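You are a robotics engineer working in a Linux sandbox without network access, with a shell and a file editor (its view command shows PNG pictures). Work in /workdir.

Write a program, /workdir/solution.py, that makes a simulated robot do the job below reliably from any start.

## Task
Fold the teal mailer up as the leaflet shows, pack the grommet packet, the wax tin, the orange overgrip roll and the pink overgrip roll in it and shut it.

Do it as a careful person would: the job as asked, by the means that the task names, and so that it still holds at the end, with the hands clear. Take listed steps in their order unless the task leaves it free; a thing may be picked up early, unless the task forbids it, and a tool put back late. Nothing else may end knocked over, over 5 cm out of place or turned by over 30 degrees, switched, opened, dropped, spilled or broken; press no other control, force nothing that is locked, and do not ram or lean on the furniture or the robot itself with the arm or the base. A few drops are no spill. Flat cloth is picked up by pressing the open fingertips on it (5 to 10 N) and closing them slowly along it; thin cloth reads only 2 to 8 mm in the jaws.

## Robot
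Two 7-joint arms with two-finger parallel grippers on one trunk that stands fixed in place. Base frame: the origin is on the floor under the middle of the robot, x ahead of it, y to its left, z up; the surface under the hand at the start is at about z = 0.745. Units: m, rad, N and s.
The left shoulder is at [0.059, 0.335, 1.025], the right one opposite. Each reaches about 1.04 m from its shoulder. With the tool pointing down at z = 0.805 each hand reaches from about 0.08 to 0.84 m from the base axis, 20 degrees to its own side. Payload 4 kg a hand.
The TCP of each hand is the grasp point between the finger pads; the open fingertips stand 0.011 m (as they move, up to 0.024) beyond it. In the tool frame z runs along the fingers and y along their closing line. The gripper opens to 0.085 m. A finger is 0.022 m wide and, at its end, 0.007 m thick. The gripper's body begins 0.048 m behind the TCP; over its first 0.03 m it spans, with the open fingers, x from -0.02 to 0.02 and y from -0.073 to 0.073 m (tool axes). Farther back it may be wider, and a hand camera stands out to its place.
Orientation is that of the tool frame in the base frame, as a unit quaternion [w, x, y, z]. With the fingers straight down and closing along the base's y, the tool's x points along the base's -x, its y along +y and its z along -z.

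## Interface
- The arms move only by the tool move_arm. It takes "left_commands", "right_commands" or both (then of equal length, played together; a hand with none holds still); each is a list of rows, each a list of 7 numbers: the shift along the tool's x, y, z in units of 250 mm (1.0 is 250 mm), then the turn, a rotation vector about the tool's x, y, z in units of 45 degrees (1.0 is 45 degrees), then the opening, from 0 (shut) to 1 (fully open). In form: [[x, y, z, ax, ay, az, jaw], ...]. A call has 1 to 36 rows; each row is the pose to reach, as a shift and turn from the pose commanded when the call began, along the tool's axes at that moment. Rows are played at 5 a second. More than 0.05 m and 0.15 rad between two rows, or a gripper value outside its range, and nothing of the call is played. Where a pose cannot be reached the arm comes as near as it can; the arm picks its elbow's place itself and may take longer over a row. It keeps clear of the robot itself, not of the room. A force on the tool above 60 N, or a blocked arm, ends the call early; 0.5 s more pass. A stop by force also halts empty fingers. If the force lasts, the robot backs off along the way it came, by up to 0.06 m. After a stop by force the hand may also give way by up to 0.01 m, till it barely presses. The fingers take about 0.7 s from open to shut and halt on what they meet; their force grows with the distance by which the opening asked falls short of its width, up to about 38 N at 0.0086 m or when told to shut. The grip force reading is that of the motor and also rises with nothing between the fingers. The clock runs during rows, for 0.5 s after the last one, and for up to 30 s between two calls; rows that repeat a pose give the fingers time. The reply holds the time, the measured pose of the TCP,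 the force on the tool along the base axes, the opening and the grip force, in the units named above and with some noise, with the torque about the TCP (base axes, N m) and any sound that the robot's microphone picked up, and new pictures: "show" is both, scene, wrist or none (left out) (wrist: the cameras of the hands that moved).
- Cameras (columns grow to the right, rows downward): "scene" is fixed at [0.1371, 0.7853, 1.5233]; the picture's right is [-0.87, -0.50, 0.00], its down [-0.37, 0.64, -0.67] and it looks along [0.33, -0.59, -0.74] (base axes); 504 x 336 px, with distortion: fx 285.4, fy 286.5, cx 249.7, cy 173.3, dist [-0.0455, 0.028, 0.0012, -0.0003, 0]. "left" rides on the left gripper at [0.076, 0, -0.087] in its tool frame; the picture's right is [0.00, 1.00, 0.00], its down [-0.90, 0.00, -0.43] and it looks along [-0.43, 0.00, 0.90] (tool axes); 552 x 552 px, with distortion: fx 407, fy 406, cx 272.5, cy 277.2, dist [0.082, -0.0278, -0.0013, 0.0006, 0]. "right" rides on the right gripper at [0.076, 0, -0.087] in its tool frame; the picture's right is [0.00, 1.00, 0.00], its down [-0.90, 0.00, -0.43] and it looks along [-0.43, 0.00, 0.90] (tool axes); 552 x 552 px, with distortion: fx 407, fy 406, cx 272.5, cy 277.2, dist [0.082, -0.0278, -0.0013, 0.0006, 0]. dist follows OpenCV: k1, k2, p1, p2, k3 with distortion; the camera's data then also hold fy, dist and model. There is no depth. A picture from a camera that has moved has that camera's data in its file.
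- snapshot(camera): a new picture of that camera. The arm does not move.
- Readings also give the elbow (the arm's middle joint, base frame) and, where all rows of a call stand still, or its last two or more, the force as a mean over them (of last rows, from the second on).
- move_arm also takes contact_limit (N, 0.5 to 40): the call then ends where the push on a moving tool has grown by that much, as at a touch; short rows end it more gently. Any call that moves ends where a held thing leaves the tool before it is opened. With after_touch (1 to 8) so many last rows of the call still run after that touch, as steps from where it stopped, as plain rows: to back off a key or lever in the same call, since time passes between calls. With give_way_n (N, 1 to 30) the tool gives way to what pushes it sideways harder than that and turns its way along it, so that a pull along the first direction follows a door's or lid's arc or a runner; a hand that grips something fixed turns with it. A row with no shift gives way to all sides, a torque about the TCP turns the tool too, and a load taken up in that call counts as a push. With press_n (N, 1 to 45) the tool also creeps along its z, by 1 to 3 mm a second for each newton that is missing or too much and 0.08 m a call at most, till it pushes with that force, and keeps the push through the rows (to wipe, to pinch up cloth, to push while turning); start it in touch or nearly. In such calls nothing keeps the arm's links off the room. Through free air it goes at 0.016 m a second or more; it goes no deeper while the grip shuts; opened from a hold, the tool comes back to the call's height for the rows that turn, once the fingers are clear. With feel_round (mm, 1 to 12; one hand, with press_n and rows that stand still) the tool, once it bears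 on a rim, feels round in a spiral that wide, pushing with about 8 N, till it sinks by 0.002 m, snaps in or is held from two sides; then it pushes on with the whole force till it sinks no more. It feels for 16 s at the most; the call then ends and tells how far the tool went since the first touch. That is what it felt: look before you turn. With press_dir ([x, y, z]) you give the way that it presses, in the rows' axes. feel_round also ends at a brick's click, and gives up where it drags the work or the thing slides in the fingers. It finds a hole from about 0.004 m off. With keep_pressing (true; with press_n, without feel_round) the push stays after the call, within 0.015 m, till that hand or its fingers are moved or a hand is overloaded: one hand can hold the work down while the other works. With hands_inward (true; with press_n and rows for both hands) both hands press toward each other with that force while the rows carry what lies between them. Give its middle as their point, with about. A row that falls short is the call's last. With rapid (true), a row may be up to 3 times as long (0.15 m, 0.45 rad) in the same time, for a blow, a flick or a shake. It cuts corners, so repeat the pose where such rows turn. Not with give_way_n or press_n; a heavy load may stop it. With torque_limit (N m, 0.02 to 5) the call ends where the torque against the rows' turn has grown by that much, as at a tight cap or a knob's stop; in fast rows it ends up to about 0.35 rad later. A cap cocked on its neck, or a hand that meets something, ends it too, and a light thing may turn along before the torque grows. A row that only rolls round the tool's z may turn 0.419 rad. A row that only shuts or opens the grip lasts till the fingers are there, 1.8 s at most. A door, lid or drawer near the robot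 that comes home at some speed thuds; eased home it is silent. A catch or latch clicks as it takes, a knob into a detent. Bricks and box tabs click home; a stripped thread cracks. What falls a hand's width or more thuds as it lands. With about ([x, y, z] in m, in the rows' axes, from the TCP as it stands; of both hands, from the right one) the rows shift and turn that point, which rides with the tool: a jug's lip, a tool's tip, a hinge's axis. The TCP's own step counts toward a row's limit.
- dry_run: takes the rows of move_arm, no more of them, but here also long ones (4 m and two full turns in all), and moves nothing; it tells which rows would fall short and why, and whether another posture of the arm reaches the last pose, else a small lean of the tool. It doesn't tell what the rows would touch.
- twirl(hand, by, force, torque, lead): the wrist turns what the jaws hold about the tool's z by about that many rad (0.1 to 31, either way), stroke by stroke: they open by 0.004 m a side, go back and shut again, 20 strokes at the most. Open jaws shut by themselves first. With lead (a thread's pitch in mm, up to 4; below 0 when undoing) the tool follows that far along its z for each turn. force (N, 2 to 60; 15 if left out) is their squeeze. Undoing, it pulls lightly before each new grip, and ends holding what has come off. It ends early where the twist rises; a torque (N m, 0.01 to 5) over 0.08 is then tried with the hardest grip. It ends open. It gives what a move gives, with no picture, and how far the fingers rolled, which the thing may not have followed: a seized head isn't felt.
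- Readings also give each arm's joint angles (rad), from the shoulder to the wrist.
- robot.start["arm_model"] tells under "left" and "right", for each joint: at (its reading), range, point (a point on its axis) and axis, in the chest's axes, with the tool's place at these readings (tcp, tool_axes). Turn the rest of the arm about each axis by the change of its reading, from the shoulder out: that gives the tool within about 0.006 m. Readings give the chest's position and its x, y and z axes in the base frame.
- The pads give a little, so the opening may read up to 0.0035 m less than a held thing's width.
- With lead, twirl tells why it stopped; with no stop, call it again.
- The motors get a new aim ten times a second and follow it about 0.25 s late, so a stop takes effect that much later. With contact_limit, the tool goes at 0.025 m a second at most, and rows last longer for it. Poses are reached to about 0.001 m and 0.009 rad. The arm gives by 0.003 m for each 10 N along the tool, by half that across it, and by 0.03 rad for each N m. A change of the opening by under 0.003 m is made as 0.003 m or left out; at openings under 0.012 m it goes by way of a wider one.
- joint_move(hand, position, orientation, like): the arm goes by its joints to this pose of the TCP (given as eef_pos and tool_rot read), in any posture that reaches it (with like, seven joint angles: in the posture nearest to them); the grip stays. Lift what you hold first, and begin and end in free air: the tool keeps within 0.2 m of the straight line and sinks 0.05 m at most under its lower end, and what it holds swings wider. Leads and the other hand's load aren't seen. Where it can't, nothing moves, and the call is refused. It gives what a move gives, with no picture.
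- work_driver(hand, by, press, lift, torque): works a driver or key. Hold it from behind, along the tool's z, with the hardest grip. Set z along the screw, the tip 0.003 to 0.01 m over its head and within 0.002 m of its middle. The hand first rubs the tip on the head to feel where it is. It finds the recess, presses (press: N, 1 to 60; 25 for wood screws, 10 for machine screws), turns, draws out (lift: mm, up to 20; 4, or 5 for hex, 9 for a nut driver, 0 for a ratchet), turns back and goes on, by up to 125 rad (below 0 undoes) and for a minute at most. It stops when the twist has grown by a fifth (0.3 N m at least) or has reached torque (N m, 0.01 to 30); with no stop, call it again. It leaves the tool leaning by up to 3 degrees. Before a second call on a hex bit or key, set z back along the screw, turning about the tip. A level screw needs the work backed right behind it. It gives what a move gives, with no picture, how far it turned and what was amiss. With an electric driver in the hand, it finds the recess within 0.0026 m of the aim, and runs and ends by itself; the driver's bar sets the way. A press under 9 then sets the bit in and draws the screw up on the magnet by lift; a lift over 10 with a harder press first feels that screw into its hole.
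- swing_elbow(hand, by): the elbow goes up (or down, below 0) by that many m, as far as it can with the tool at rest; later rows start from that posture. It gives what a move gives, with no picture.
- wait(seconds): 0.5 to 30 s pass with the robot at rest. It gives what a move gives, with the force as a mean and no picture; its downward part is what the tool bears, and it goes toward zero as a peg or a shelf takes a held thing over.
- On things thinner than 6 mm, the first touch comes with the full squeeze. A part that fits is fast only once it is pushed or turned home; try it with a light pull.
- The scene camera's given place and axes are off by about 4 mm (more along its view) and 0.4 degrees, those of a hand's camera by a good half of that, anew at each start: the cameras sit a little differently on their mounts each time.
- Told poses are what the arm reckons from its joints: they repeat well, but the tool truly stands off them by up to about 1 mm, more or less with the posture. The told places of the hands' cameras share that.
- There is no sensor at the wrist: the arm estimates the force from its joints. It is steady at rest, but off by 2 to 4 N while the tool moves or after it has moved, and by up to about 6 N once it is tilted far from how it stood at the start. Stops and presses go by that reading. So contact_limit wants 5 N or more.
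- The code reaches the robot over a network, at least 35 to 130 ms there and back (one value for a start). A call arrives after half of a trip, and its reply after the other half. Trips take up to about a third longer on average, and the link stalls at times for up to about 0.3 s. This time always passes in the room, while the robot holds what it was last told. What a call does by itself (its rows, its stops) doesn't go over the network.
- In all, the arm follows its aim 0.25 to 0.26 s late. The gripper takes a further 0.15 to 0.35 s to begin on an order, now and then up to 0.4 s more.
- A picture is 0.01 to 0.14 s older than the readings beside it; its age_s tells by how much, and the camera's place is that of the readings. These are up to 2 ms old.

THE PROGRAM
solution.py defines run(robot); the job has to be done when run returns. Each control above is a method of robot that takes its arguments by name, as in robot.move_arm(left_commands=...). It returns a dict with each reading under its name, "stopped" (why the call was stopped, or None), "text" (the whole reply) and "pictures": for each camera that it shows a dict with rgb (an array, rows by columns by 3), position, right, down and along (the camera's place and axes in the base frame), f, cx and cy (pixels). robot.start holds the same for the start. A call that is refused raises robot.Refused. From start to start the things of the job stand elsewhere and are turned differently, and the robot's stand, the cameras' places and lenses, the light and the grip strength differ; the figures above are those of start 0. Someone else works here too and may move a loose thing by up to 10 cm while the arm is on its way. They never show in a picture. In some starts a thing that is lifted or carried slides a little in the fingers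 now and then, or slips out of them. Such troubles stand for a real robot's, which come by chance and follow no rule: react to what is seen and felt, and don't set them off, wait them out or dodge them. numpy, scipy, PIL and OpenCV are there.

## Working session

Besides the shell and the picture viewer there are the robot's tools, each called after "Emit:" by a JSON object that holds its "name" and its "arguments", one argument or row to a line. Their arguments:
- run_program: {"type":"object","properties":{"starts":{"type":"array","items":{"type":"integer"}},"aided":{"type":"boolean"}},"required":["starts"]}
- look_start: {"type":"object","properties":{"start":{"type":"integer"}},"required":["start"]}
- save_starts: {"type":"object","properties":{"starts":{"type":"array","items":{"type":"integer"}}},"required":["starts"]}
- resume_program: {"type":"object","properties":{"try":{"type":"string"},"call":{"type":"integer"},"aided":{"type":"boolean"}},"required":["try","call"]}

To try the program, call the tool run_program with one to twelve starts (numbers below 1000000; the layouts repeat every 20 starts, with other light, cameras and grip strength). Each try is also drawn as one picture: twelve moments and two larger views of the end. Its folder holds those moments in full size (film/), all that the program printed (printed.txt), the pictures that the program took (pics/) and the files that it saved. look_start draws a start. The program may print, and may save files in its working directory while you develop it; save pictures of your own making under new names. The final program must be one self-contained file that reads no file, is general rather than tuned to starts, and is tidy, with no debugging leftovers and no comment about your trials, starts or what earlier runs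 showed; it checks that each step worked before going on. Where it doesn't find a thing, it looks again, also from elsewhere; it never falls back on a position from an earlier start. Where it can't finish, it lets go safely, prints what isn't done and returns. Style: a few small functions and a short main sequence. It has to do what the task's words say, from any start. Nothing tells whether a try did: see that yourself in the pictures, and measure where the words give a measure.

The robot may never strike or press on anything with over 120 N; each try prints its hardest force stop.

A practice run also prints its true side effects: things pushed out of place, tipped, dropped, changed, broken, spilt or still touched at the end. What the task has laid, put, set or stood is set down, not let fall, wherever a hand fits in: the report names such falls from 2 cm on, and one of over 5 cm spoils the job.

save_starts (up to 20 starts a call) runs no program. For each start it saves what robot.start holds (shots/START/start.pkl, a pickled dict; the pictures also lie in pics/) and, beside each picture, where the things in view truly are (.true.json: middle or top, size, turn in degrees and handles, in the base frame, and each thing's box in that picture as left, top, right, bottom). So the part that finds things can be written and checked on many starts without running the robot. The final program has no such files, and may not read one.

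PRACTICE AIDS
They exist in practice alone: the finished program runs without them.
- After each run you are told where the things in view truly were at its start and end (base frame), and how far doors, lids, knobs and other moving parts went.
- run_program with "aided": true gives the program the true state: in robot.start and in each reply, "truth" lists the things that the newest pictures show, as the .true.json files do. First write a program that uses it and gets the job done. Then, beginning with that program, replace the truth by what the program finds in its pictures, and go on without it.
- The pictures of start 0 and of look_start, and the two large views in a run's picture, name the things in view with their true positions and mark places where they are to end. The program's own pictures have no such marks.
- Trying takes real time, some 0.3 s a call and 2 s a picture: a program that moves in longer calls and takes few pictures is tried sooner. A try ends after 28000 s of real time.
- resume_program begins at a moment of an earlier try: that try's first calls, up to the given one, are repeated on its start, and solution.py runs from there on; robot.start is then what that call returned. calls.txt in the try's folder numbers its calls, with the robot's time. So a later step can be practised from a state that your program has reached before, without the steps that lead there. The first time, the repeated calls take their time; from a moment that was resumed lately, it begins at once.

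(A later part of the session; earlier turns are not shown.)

```bash
cd /workdir && cat src/5_fold.py
```

```text
# ---------------------------------------------------------------- folding

def lift_flap(rig, hand, held, edge, outward, turn, radius, give):
    """Creases a flap that lies flat and gets a fingertip under it, while the other hand holds the mailer.

    The fingertip is pressed against the flap's edge till the arm gives by so much, and lifts the edge by friction.
    Returns the function that gives the fingertip's poses on the flap's arc.
    """
    beside = Pose(np.array(edge) + 16.5 * outward, turn)
    travel(rig, {hand: above(beside), -hand: above(held)})
    check_place(rig)
    hold(rig, -hand, held, 27 + give)
    rig.go(hand, beside.moved(z=5))
    rig.go(hand, beside.moved(z=-3), step=2)
    pose, push = beside.moved(*-outward).moved(z=rig.measured(hand).tip[2] - 0.3), give + 4
    rig.go(hand, pose)
    for _ in range(4):
        pose = pose.moved(*-push * outward)
        rig.go(hand, pose, step=3)
        push = give - (rig.measured(hand).tip - pose.tip) @ outward
        if push < 0.8:
            break

    def arc(angle, farther=0, lower=0):
        spoke = swing(outward, Z, angle)[0] * (radius + farther)
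        return Pose(pose.tip * [1, 1, 0] - radius * outward + spoke - lower * Z, turn)
    rig.go(hand, *map(arc, range(2, 47, 2)))
    rig.go(hand, arc(46, 10), arc(25, 18, 8), arc(13, 18, 9), step=8)
    return arc


def lift_wing(rig):
    """Stands the lid's left wing up, as a handle."""
    rig.expected = {"left wing": 37}
    held = on_floor(RIGHT, 25, 200, -20, 58)
    arc = lift_flap(rig, LEFT, held, [-145.5, 210, 0], -X, tilt(0, 0, X), 48, 5.5)
    rig.go(LEFT, *(arc(angle, 4, 10) for angle in range(18, 79, 5)))
    rig.go(LEFT, arc(50, 14, 0), arc(50, 14, 0).moved(-20, 0, 60), step=15)
    release(rig, RIGHT)


def wing_handle(back, wing, out=23, gap=0, lid=0):
    """The left hand's grip on the left wing, from the side."""
    panel = wing_panel(lid_panel(lid, back), LEFT, wing)
    return Pose(panel.at(out, 50), aim(-panel.along, panel.across), gap)


def fold_back(rig):
    """Swings the lid forward by its wing, which creases the back wall."""
    rig.expected = {"back": 62, "lid": 0, "left wing": 5}
    start, held = rig.state["back"], on_floor(RIGHT, -20, -10, -25, 58)

    def swung(back, **options):
        return wing_handle(back, np.interp(back, [20, 45, 70, 90, 115, 140], [45, 42, 32, 22, 0, -22]), **options)
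    wing = rig.state["left wing"] + 6
    waiting = wing_handle(start, wing, 80, 38)
    travel(rig, {LEFT: [waiting.moved(z=90), waiting], RIGHT: above(held)})
    check_place(rig)
    hold(rig, RIGHT, held, 36)
    pinch(rig, {LEFT: [wing_handle(start, wing, gap=38)]})
    rig.go(LEFT, *map(swung, np.linspace(start, 95, 20)))
    release(rig, RIGHT)
    travel(rig, {RIGHT: [HOME[RIGHT].moved(80, -60, -60)]})
    rig.go(LEFT, *map(swung, [*range(100, 146, 5), *range(140, 69, -5)]))
    rig.go(LEFT, *[swung(70, gap=34)] * 3, swung(70, out=85, gap=34))


def drag(rig, place):
    """Slides the mailer to that place, by the left wall once it stands and by the wing before that."""
    rig.expected = dict(zip(PLACE, place))
    if locked(rig.state, LEFT):
        grip = Pose([-100, 0, 37], DOWN)
    else:
        grip = wing_handle(rig.state["back"], rig.state["left wing"], lid=rig.state["lid"])
    travel(rig, {LEFT: [grip.backed(70).moved(z=50).opened(36), grip.backed(60).opened(36)]})
    check_place(rig)
    pinch(rig, {LEFT: [grip.opened(36)]})
    start = rig.to_room(grip.moved(z=1.5))
    rig.state = rig.state | rig.expected
    start, end = rig.to_mailer(start), grip.moved(z=1.5)
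    rig.together({LEFT: [start, end, grip], RIGHT: [rig.aimed(RIGHT), HOME[RIGHT], HOME[RIGHT]]}, step=15, turn=3)
    rig.go(LEFT, *[grip.opened(36)] * 3, grip.backed(65).opened(36))


def fold_front(rig):
    """Creases the front wall."""
    rig.expected = {"front": 71}

    def pushing(angle, clear=0):
        wall = end_wall(-1, angle)
        return touching(wall.at(50, 30, -1.5 - clear), -wall.normal, tilt(min(20, (angle - 80) / 1.5), 0))
    arc = lift_flap(rig, RIGHT, on_floor(LEFT, -15, 20, 0, 55), [30, -128.5, 0], -Y, DOWN, 61.5, 11)
    rig.go(RIGHT, *(arc(angle, 5.5, 10) for angle in range(18, 79, 5)))
    rig.go(RIGHT, *map(pushing, [*range(85, 151, 5), *range(140, 79, -10)]), pushing(70, 5), pushing(65, 20))
    travel(rig, {RIGHT: [pushing(65, 20).moved(60, 0, 90)]})
    release(rig, LEFT)


def pushing_ear(side, end, wall, angle, clear=0):
    ear = ear_panel(end_wall(end, wall), side, angle)
    point = ear.at(np.interp(angle, [0, 90], [44, 48]), np.interp(angle, [0, 45, 100, 150], [33, 30, 20, 8]), -1.5 - clear)
    return touching(point, -ear.normal, lean(side, end * np.interp(angle, [0, 40, 150], [10, 5, -30]),
                                             np.interp(angle, [0, 150], [40, 52]), end * np.interp(angle, [0, 60], [-20, 0])))


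def fold_ears(rig, side):
    """Creases the two ears of one side inward."""
    rig.expected = {f"{SIDE[side]} back ear": 80, f"{SIDE[side]} front ear": 80, "back": rig.state["back"] - 2,
                    "front": rig.state["front"] - 2}
    held = on_floor(-side)
    for end, wall in ((1, "back"), (-1, "front")):
        pushing = partial(pushing_ear, side, end, rig.state[wall])
        first = pushing(0, 12)
        approach = [Pose([side * 195, 0.8 * first.tip[1], 100], first.turn), first.moved(side * 40, end * 8, 15)]
        if -side not in rig.holds:
            travel(rig, {side: approach, -side: above(held)})
            check_place(rig)
            hold(rig, -side, held, 34)
        else:
            travel(rig, {side: approach})
        rig.go(side, first, *map(pushing, np.linspace(0, 157, 25)))
        rig.go(side, *map(pushing, range(140, 69, -10)), pushing(62, 10), pushing(62, 10).moved(side * 20, 0, 60))
    travel(rig, {side: [HOME[side]]})
    release(rig, -side)


def stand_side(rig, side):
    """Creases one side's outer wall, so that it stands half up."""
    names = [f"{SIDE[side]} {part}" for part in ("outer", "top", "inner")]
    rig.expected = dict(zip(names, (43, 1, 17)))
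    turn, held = tilt(0, 0, -side * X), on_floor(-side)

    def lifting(outer, inner):
        wall = side_wall(side, outer, 0.4 * min(inner, 30), inner - 0.4 * min(inner, 30))[2]
        return Pose(wall.at(61.5, 0, -1.5) + [side * 8, 0, -10], turn)

    def pushing(angle, clear=0):
        wall = side_wall(side, angle, 0, 0)[0]
        return touching(wall.at(np.interp(angle, [30, 60], [57, 52]), 0, -1.5 - clear), -wall.normal,
                        lean(side, 0, np.interp(angle, [30, 92], [25, 39])))
    edge_height = side_wall(side, *(rig.state[name] for name in names))[2].at(61.5)[2]
    if edge_height < 15:
        lift_flap(rig, side, held, [side * 234.5, 0, 0], side * X, turn, 65, 6.5)
    else:
        travel(rig, {side: above(Pose([side * 262, 0, 0], turn)), -side: above(held)})
        check_place(rig)
        hold(rig, -side, held, 34)
    if edge_height < 60:
        rig.go(side, *(lifting(*bend) for bend in ((2, 13), (10, 22), (18, 28), (34, 36), (48, 42), (57, 45))), step=6)
        rig.go(side, lifting(44, 36), lifting(28, 20), Pose([side * 245, 0, 75], turn), step=12)
    travel(rig, {side: [pushing(30).moved(side * 100, 0, 40), pushing(30).moved(side * 50, 0, 14)]})
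    rig.go(side, *map(pushing, np.linspace(30, 93, 14)), step=10)
    rig.go(side, *map(pushing, np.linspace(93, 40, 7)), pushing(33, 8), step=12)
    travel(rig, {side: [pushing(33, 8).moved(side * 75, 0, 35), pushing(33, 8).moved(side * 85, 0, 130)]})
    release(rig, -side)


def pressing_ears(side, back, front, ears, angle, lower):
    """Open fingers on the tips of one side's ears, which tip the end walls from where they rest up to that angle.

    They also lead the ears inward, clear of the side wall that stands half up beneath them. They are aimed so much
    lower that neither ear can slip, and a little nearer, since the arm gives way upward and outward.
    """
    tips = np.array([ear_panel(end_wall(end, max(angle, rest)), side, np.interp(angle, [62, 80], [ears, 89])).at(52, 50)
                     for end, rest in ((1, back), (-1, front))])
    middle = [*tips.mean(0)[:2], tips[:, 2].max()] - lower * Z - 0.18 * max(lower, 0) * Y
    return Pose(middle, tilt(side * 7, 0, -side * X), min(85, tips[0, 1] - tips[1, 1] - 13))


def ends_upright(rig, hand):
    """Whether the pictures show each end wall upright rather than leaning out."""
    pictures, upright = [rig.picture("scene"), rig.picture(SIDE[hand])], rig.state | {"back": 90, "front": 90}
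    return all(cover(upright, pictures) > cover(upright | {end: 60}, pictures) for end in ("back", "front"))


def rolling(side, outer, top, inner, spot, elevation=None, gap=None, clear=0, lower=0):
    """Open fingers astride a side: the upper one on the inner wall, that far from its crease, the lower on the outer."""
    first, _, wall = side_wall(side, outer, top, inner)
    point = wall.at(spot, 0, -1.5)
    if elevation is None:
        span = point - first.at(30, 0, -1.5)
        elevation, gap = np.degrees(np.arctan2(-side * span[0], span[2])), np.linalg.norm(span) - 1
    back, up = swing(side * X, Z, elevation)
    point = point - wall.normal * (clear + max(0, 6.5 * up @ wall.normal, (12.5 * up + 6 * back) @ wall.normal))
    return Pose(point - up * gap / 2 - lower * Z, aim(-back, -Y), gap)


def raise_side(rig, side):
    """Pushes the outer wall upright. For the first side, the other hand brings the end walls up by their ears,
    but all the way only once the inner wall has passed the lid's wing."""
    def raising(*keys):
        return [rolling(side, *key[:3], 14, *key[3:]) for key in between(*keys)[1:]]
    start, middle, end = (43, 3, 16, 28, 20), (68, 4, 20, 29, 31), (89, 8, 24, 32, 46)
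    first = rolling(side, min(rig.state[SIDE[side] + " outer"], 43), 3, 16, 14, 28, 20, clear=12)
    approach = [first.moved(side * 65, 0, 70), first.moved(side * 40, 0, 22)]
    if locked(rig.state, -side):
        travel(rig, {side: approach, -side: above(on_floor(-side))})
        check_place(rig)
        hold(rig, -side, on_floor(-side), 32)
        rig.go(side, first, *raising(start, start, middle), step=6, turn=3)
    else:
        rests = rig.state["back"], rig.state["front"]
        pressing = partial(pressing_ears, -side, *rests, 80 - 5 * min(rig.attempts[side], 3))
        travel(rig, {side: approach, -side: [pressing(0, -70), pressing(0, -30)]})
        check_place(rig)
        rig.together({side: [first] * 2, -side: [pressing(0, -3), pressing(0, 11)]}, step=10)
        rig.together({side: raising(start, start, middle),
                      -side: [pressing(angle, 11) for angle in np.linspace(min(rests), 84, 9)[1:]]}, step=5, turn=3)
        rig.go(-side, pressing(87, 11), pressing(91, 12), pressing(91, 21), step=3)
        rig.holds[-side] = pressing(91, 0)
    rig.go(side, *raising(middle, end), step=5, turn=3)
    rig.attempts[side] += 1
    if not locked(rig.state, -side) and (rig.give(-side) < 6 or not ends_upright(rig, -side)):
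        raise Setback("the fingers missed an ear")


def crease_top(rig, side, firm):
    """Bends the narrow top inward. A hold on the ears is eased meanwhile, since it leans the end walls into the way.

    A side that has been rolled before needs no pressure, but the lower finger's support.
    """
    fresh = rig.state[SIDE[side] + " top"] + rig.state[SIDE[side] + " inner"] < 80

    def creasing(*keys):
        return [rolling(side, *key[:3], 14, 32, 46 if fresh else 41, lower=key[3] * fresh) for key in between(*keys)[1:]]
    rig.go(side, *creasing((89, 8, 24, 0), (91, 20, 35, 1), (91, 50, 42, 4)), step=4, turn=3)
    rig.go(-side, firm if locked(rig.state, -side) else rig.holds[-side].moved(z=1), step=6)
    rig.go(side, *creasing((91, 50, 42, 4), (91, 80, 42, 8), (91, 100, 22, 14)), step=4, turn=3)
    if fresh and not 4 < rig.give(side) < 19:
        raise Setback("the side's top does not bend")
    rig.go(-side, firm, step=4)
    rig.go(side, *creasing((91, 100, 22, 14), (90, 90, 24, 2)), step=4, turn=3)


def gripping(side, x, gap=0, slant=0):
    """A grip from above on a side wall, with the middle of the pads that far out."""
    return Pose([side * x, 0, 31], tilt(side * slant, 0), gap).backed(-18)


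def squeeze_side(rig, side):
    """Squeezes the inner wall against the outer one. Rocking the shut hand outward lifts the tabs over the floor."""
    rig.go(side, gripping(side, 88, 33), step=4, turn=3)
    closing = [gripping(side, 103 - gap / 2, gap, -6) for gap in (33, 28, 23, 18)]
    for slant in (6, 9, 12):
        rig.go(side, *closing, *(gripping(side, 99.8 + s / 3, 0, s) for s in (-6, -6, slant, 0)), turn=3)
        if rig.measured(side).gap < 12:
            return abs(rig.measured(side).tip[0])
        closing = []
    raise Setback("the inner wall does not go down")


def seat_tabs(rig, side, x, firm):
    """Rocks the shut hand inward, which drives the tabs into the slots, and takes a new grip till both have clicked."""
    rig.go(-side, firm, step=4)
    for _ in range(3):
        rig.go(side, gripping(side, x), gripping(side, x, 0, -9), turn=3)
        rig.go(side, *[gripping(side, x + 1, 18, -9)] * 3, gripping(side, x + 4, 18), turn=3)
        if rig.sounds.count("click") >= 2:
            break
        rig.go(side, *[gripping(side, x)] * 3)


def press_ridge(rig, side, x):
    """Presses on the side's top, so that the tabs go all the way in."""
    ridge = Pose([side * x, 0, 66], DOWN)
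    rig.go(side, *[gripping(side, x + 10, 36)] * 3, gripping(side, x + 10, 36).moved(z=75), *[ridge.moved(z=20)] * 4)
    hold(rig, side, ridge, 28, 0)
    release(rig, side)


def roll_side(rig, side):
    """Rolls one side's inner wall over the ears and down, and presses its tabs into the slots."""
    rig.expected = {"back": 90, "front": 90, "left wing": 0} | {
        f"{SIDE[side]} {part}": 90 for part in ("outer", "top", "inner", "back ear", "front ear")}
    if not locked(rig.state, -side):
        rig.expected |= {f"{SIDE[-side]} {part}": angle for part, angle in (("outer", 36), ("back ear", 86), ("front ear", 86))}
    raise_side(rig, side)
    firm, rig.sounds = rig.aimed(-side), ""
    crease_top(rig, side, firm)
    rig.go(side, *(rolling(side, *key, 38) for key in between((90, 85, 28), (90, 80, 55), (90, 76, 72))), step=5, turn=3)
    x = squeeze_side(rig, side)
    seat_tabs(rig, side, x, firm)
    press_ridge(rig, side, x)
    release(rig, -side)
    if rig.sounds.count("click") >= 2 or rig.attempts[side] > 1:
        rig.seated.add(side)
```

```bash
cd /workdir && cat src/7_close.py src/8_main.py; cat dev.py; cat res.py; cat lg
```

```text
# ---------------------------------------------------------------- shutting

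def wing_grip(side, lid, angle, along=87, gap=0):
    """A wing taken from above, the fingers along the lid."""
    wing = wing_panel(lid_panel(lid), side, angle)
    return Pose(wing.at(35, along), aim(-wing.across, -wing.along), gap)


def tuck_grip(lid, angle, x=62, gap=0):
    """The tuck flap taken from its right end."""
    tuck = tuck_panel(lid_panel(lid), angle)
    return Pose(tuck.at(38, x), aim(-X, -tuck.along), gap)


def leave_wing(rig, side, lid):
    clear = wing_grip(side, lid, 89, 120, 15)
    rig.go(side, wing_grip(side, lid, 89), *[wing_grip(side, lid, 89, gap=15)] * 3)
    rig.go(side, clear, Pose(clear.moved(side * 80, 0, 20).tip, wing_grip(side, lid - 15, 89).turn, 15), step=15)


def hold_left_wall(rig):
    held = touching(np.array([-108, 40, 64.5]), Z, tilt(-15, 8, X))
    travel(rig, {LEFT: [Pose([-185, 10, 160], tilt(-15, -5, X + Y)), held.moved(-15, 0, 52), held.moved(z=17)]})
    hold(rig, LEFT, held, 30, 0)


def fold_lid(rig):
    """Folds both wings in, brings them inside the side walls with the lid, and creases the lid and the tuck flap."""
    rig.expected = {"lid": 40, "tuck": 44, "left wing": 87, "right wing": 87}
    lid, tuck = rig.state["lid"], rig.state["tuck"]
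    wings = {side: rig.state[name + " wing"] for side, name in SIDE.items()}
    waiting = {side: wing_grip(side, lid, wings[side], 140, 34) for side in SIDE}
    travel(rig, {side: [Pose([side * 170, -20, 225], DOWN, 34), waiting[side].moved(side * 25, -45, 12), waiting[side]]
                 for side in SIDE})
    check_place(rig)
    pinch(rig, {side: [wing_grip(side, lid, wings[side], gap=34)] for side in SIDE})
    rig.together({side: [wing_grip(side, *key) for key in between((lid, wings[side]), (lid, 95), steps=19)[1:]
                         + between((lid, 95), (27, 95), (42, 91), steps=7)[1:]] for side in SIDE})
    leave_wing(rig, RIGHT, 42)
    travel(rig, {RIGHT: [Pose([200, -60, 190], lean(RIGHT, 0, 50), 42), tuck_grip(42, tuck, 130, 42)]})
    pinch(rig, {RIGHT: [tuck_grip(42, tuck, gap=42)]})
    leave_wing(rig, LEFT, 42)
    hold_left_wall(rig)
    rig.go(RIGHT, *(tuck_grip(*key) for key in between((41, tuck), (72, 4), (42, 8), (44, 90), (40, 46), steps=11)[1:]))
    rig.go(RIGHT, *[tuck_grip(40, 46, gap=21)] * 3, tuck_grip(40, 46, 125, 21), step=15)
    travel(rig, {RIGHT: [Pose([190, -70, 220], lean(RIGHT, 0, 50))]})
    release(rig, LEFT)


def astride(lid, tuck, slope=None, gap=None, clear=0, on_lid=False):
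    """Open fingers astride the lid's front edge, one on the tuck flap and one on the lid."""
    front, back = tuck_panel(lid_panel(lid), tuck).at(35, 0, -1.5 - clear), lid_panel(lid).at(80, 0, -1.5)
    if slope is None:
        slope, gap = np.degrees(np.arctan2(*(back - front)[:0:-1])), np.linalg.norm(back - front)
    line, up = swing(Y, Z, slope)
    middle = back - line * gap / 2 if on_lid else front + line * gap / 2
    return Pose(middle + 3 * up, about(X, slope) * tilt(17, 0, -X), gap)


def shut_lid(rig):
    """Leads the tuck flap in behind the front wall and presses the lid down."""
    rig.expected = {"lid": 90, "tuck": 90, "left wing": 89, "right wing": 89}
    lid, tuck = min(rig.state["lid"], 44) - 1, rig.state["tuck"]
    first = astride(lid, tuck, -3, 75, clear=12)
    travel(rig, {RIGHT: [Pose([150, -70, 230], tilt(35, -5, 0.6 * Y - X), 42), first.moved(30, -10, 35)]})
    check_place(rig)
    hold_left_wall(rig)
    path = [astride(*key) for key in between((lid, tuck, -3, 75), (lid + 5, 72, 0, 70), (lid + 11, 96, 3, 60))]
    path += [astride(*key) for key in between((lid + 11, 96), (56, 111), (65, 111), (72, 109))[1:]]
    path += [astride(angle, 100, slope, gap, on_lid=True)
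             for angle, slope, gap in between((72, 22, 55), (74, 18, 66), (82, 8, 70), (87, 3, 70))[1:]]
    rig.go(RIGHT, first, *path, step=6)
    pressing = touching(lid_panel(90).at(108, 10, -1.5), Z, tilt(17, -5, -X))
    rig.go(RIGHT, path[-1].moved(z=45), *[pressing.moved(z=45)] * 3, pressing.moved(z=22))
    rig.go(RIGHT, pressing.moved(z=-8), step=3)
    rig.go(RIGHT, pressing.moved(z=15), pressing.moved(60, -20, 120), step=15)
    release(rig, LEFT)


# ---------------------------------------------------------------- the job

FOLDING_PLACE, PACKING_PLACE, SHUTTING_PLACE = (446, 308, -81), (440, 240, -82), (540, 165, -87)


def at(rig, place, *step):
    """The step if the mailer stands about at the place for it, else the drag that brings it there."""
    there = np.all(np.abs([rig.state[name] - wanted for name, wanted in zip(PLACE, place)]) < [13, 13, 6])
    return step if there else (drag, place)


def least_ear(rig, side):
    return min(rig.state[f"{SIDE[side]} {end} ear"] for end in ("back", "front"))


def back_wall(rig):
    if rig.state["back"] < 45:
        return (lift_wing,) if rig.state["left wing"] < 22 else (fold_back,)


def front_wall(rig):
    if rig.state["front"] < 50:
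        return at(rig, FOLDING_PLACE, fold_front)


def ears(rig):
    for side in (RIGHT, LEFT):
        if least_ear(rig, side) < 50:
            return at(rig, FOLDING_PLACE, fold_ears, side)


def side_walls(rig):
    sides = [side for side in SIDE if not (locked(rig.state, side) and side in rig.seated)]
    lying = [side for side in sides if rig.state[SIDE[side] + " outer"] < 30]
    if sides:
        return at(rig, FOLDING_PLACE, *((stand_side, lying[0]) if lying else (roll_side, sides[0])))


def packing(rig):
    if waiting := [name for name in THINGS if name not in rig.packed]:
        return at(rig, PACKING_PLACE, pack, min(waiting, key=lambda name: rig.attempts[name] // 2))


def shutting(rig):
    if rig.state["lid"] < 85:
        return at(rig, SHUTTING_PLACE, fold_lid if min(rig.state["lid"], rig.state["tuck"]) < 28 else shut_lid)


def carry_out(rig, stage):
    """Does the steps that the stage asks for till it asks for none, and looks after each what came of it."""
    tries = Counter()
    while step := stage(rig):
        tries[step] += 1
        if tries[step] > 5:
            raise Setback(f"the step '{step[0].__name__}' does not work")
        try:
            step[0](rig, *step[1:])
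        except Setback as setback:
            print(f"Setback in '{step[0].__name__}': {setback}.")
            back_off(rig)
        look(rig)


def run(robot):
    rig, stages = Rig(robot), [back_wall, front_wall, ears, side_walls, packing, shutting]
    try:
        survey(rig)
        while stages:
            carry_out(rig, stages[0])
            stages.pop(0)
        print("The mailer is folded, packed and shut.")
    except (Setback, robot.Refused) as setback:
        back_off(rig)
        print(f"Not done: {', '.join(stage.__name__.replace('_', ' ') for stage in stages)} ({setback}).")




# ================= dev logging
import inspect, json, time
np.set_printoptions(precision=1, suppress=True, linewidth=250)
LOG = open('log.txt', 'w'); CALLS = [0]; TRUTH = {}; RESUME = None; PACKED = []; STOP = None; SHOW = None; HOW = 'scene'
SHORT = {'back':'B','front':'F','lid':'L','tuck':'K'} | {f'{n} {p}': n[0]+q for n in SIDE.values() for p, q in zip(("back ear", "front ear", "wing", "outer", "top", "inner"), ('be','fe','W','O','T','I'))}
def say(*a): print(*a, file=LOG, flush=True)
def note_truth(reply):
    t = reply.get('truth') or []
    for x in (t['things'] if isinstance(t, dict) else t):
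        n = x['name']
        if n == 'teal mailer': TRUTH.update(x=1000*x['centre'][0], y=1000*x['centre'][1], yaw=x['yaw'], tilt=x['tilt'])
        elif 'now' in x and n.startswith('teal mailer'):
            n = n[12:].replace('lid wing', 'wing').replace('wall top', 'top').replace(' wall', '').replace(' flap', ''); TRUTH[n] = x['now']
        elif n.split()[-1] in ('roll', 'tin', 'packet'): TRUTH[n.split()[0]] = [round(1000*x['centre'][0]), round(1000*x['centre'][1]), round(1000*x['centre'][2]-745), x['yaw'], x['tilt']]
def true_line(): return ' '.join('%s=%.0f' % (SHORT.get(k, k), TRUTH[k]) for k in ['x', 'y', 'yaw', 'tilt'] + HINGES if abs(TRUTH.get(k, 0)) > .6)
def items():
    out = []
    for n in ('grommet', 'wax', 'orange', 'pink'):
        if n in TRUTH:
            t = TRUTH[n]; p = about(Z, -TRUTH['yaw']).apply([t[0]-TRUTH['x'], t[1]-TRUTH['y'], t[2]]); out.append('%s %.0f,%.0f,%.0f y%.0f t%.0f' % (n, *p, t[3]-TRUTH['yaw'], t[4]))
    return ' | '.join(out)
def where():
    f = [f for f in inspect.stack(0)[2:] if f.function not in ('play', 'together', 'go', 'travel', 'move_arm', 'reset', '<listcomp>', 'pictures_from')]
    return '%s:%d' % (f[0].function, f[0].lineno)
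class Spy:
    def __init__(s, robot): s.r = robot; s.start = robot.start; s.Refused = robot.Refused; s.rig = None
    def move_arm(s, **k):
        w = where()
        if SHOW and w.split(':')[0] in SHOW: k['show'] = HOW
        o = s.r.move_arm(**k); CALLS[0] += 1; s.w = w; s.k = k; s.o = o
        return o
    def joint_move(s, **k):
        CALLS[0] += 1; o = s.r.joint_move(**k)
        if CALLS[0] < 3 or o['stopped']: say('#%d joint_move' % CALLS[0], k['hand'], o['time'], o[k['hand']+'_joint angles'], o['stopped'])
        return o
    def snapshot(s, **k):
        CALLS[0] += 1; o = s.r.snapshot(**k); note_truth(o); return o
    def __getattr__(s, n): return getattr(s.r, n)
_play = Rig.play
def play(self, rows, **options):
    try: _play(self, rows, **options)
    finally:
        s = self.robot; o = self.reply; out = []
        for h in SIDE:
            if h in rows or h in self.holds:
                m = self.measured(h); a = self.to_mailer(rows[h][-1]) if h in rows else self.aimed(h); q = o[SIDE[h]+'_joint angles']
                out.append('%s%s' % (SIDE[h][0].upper(), '%s d%s g%.0f' % (m.tip.round().astype(int), m.tip-a.tip, m.gap) if h in rows else 'hold') + ' F%s' % about(Z, -self.state['yaw']).apply(o[SIDE[h]+'_ft_force']).round().astype(int) + (' q%s' % q if abs(q[6]) > 2.95 or abs(q[5]) > 1.95 or not .15 < q[3] < 2.45 else ''))
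        extra = [l[:260] for l in o['text'].split('\n') if not l.startswith(('left_', 'right_', 'chest', 'time', 'left joints', 'right joints', 'truth', 'stops so far'))]
        if s.k.get('show'): note_truth(o); extra.append('TRUE ' + true_line())
        say('#%d' % CALLS[0], s.w, *out, *extra)
Rig.play = play
def report(name, f):
    def g(rig, *a):
        if name == 'survey' and RESUME:
            rig.state = RESUME; rig.packed = set(PACKED); rig.seated = {s for s in SIDE if locked(RESUME, s)}
            for c in ('scene', 'left', 'right'): rig.greys[c] = table_grey(rig.robot.snapshot(camera=c)['pictures'][c]['rgb'])
            return look(rig)
        t = time.process_time(); before = dict(rig.state); ex = dict(rig.expected)
        try: return f(rig, *a)
        finally:
            st = rig.state; d = ' '.join('%s%+.1f' % (SHORT.get(k, k), st[k]-TRUTH[k]) for k in ['x', 'y', 'yaw'] + HINGES if k in TRUTH and (k in PLACE or abs(st[k]-TRUTH[k]) > 2.5))
            say('==%s #%d t=%.0f cpu=%.1f' % (name, CALLS[0], rig.reply['time'], time.process_time()-t), 'TRUE', true_line(), '| ERR' if TRUTH else '', d if TRUTH else ' '.join('%s=%.0f' % (SHORT.get(k, k), st[k]) for k in ['x', 'y', 'yaw'] + HINGES if abs(st[k]) > 1))
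            if 'x' in TRUTH and locked(st, RIGHT): say('   items', items())
            say('   joints', *[rig.reply[n+'_'+k] for n in SIDE.values() for k in ('joint angles', 'elbow')])
            open('states.txt', 'a').write(json.dumps(dict(call=CALLS[0], name=name, before=before, expected=ex, state=st, truth=TRUTH)) + '\n')
            if STOP and STOP(rig): raise SystemExit
    return g
look = report('look', look); survey = report('survey', survey)
_sight = sight
def sight(rig, thing, pose, near=None):
    spot = _sight(rig, thing, pose, near); t = TRUTH.get(thing.name.split()[0]); r = spot and rig.to_room(spot)
    say('~~sight #%d' % CALLS[0], thing.name, r and (r.tip, round(np.degrees(r.turn.as_rotvec()[2]))), 'true', t, 'err', r and t and r.tip + thing.height / 2 * Z - t[:3])
    return spot
_back_off = back_off; SETBACKS = [0]; MAXSET = 2
def back_off(rig):
    _back_off(rig); SETBACKS[0] += 1
    if SETBACKS[0] == MAXSET: look(rig); raise SystemExit
_run = run
V = {}; VARIANTS = {}
def run(robot):
    note_truth(robot.start); V.update(VARIANTS.get(round(TRUTH.get('x', 0)), next(iter(VARIANTS.values()), {}))); say('variant', V)
    with suppress(SystemExit): _run(Spy(robot))
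"res.py RUN CALL [more python]: builds solution.py for a resume at that look"
import sys,json,os,glob
run,call=sys.argv[1],int(sys.argv[2]); os.system('sh mk.sh dev.py')
st=[json.loads(l) for l in open(f'runs/{run}/states.txt')]; st=[s for s in st if s['call']<=call][-1]
open('solution.py','a').write('RESUME = %r\n'%{k:round(v,3) for k,v in st['state'].items()}+'\n'.join(sys.argv[3:])+'\n')
print('state from call',st['call'])
#!/bin/sh
# lg RUNDIRPREFIX [grep pattern]
for d in /workdir/runs/$1*; do echo "--- $(basename $d)"; cat $d/log.txt | sed -e 's/\([0-9]\)\. /\1 /g; s/\.\]/]/g; s/  */ /g; s/\[ /[/g; s/ \]/]/g' | grep -E -e "${2:-^==|reach|stop|leant|heard|left the}" | cut -c1-${W:-260} | tail -${N:-100}; done
```

```bash
cd /workdir; ls runs | tail -12; ls runs/063_start1 runs/063_start1/film
```

```text
059_start6
060_start6
061_start6
062_start2
063_start1
063_start11
063_start2
063_start3
063_start5
063_start6
063_start7
063_start9
runs/063_start1:
calls.txt
film
film.png
log.txt
pics
printed.txt
solution.py
states.txt

runs/063_start1/film:
00_0s.png
01_40s.png
02_97s.png
03_148s.png
04_227s.png
05_336s.png
06_397s.png
07_439s.png
08_468s.png
09_568s.png
10_700s.png
11_820s.png
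```

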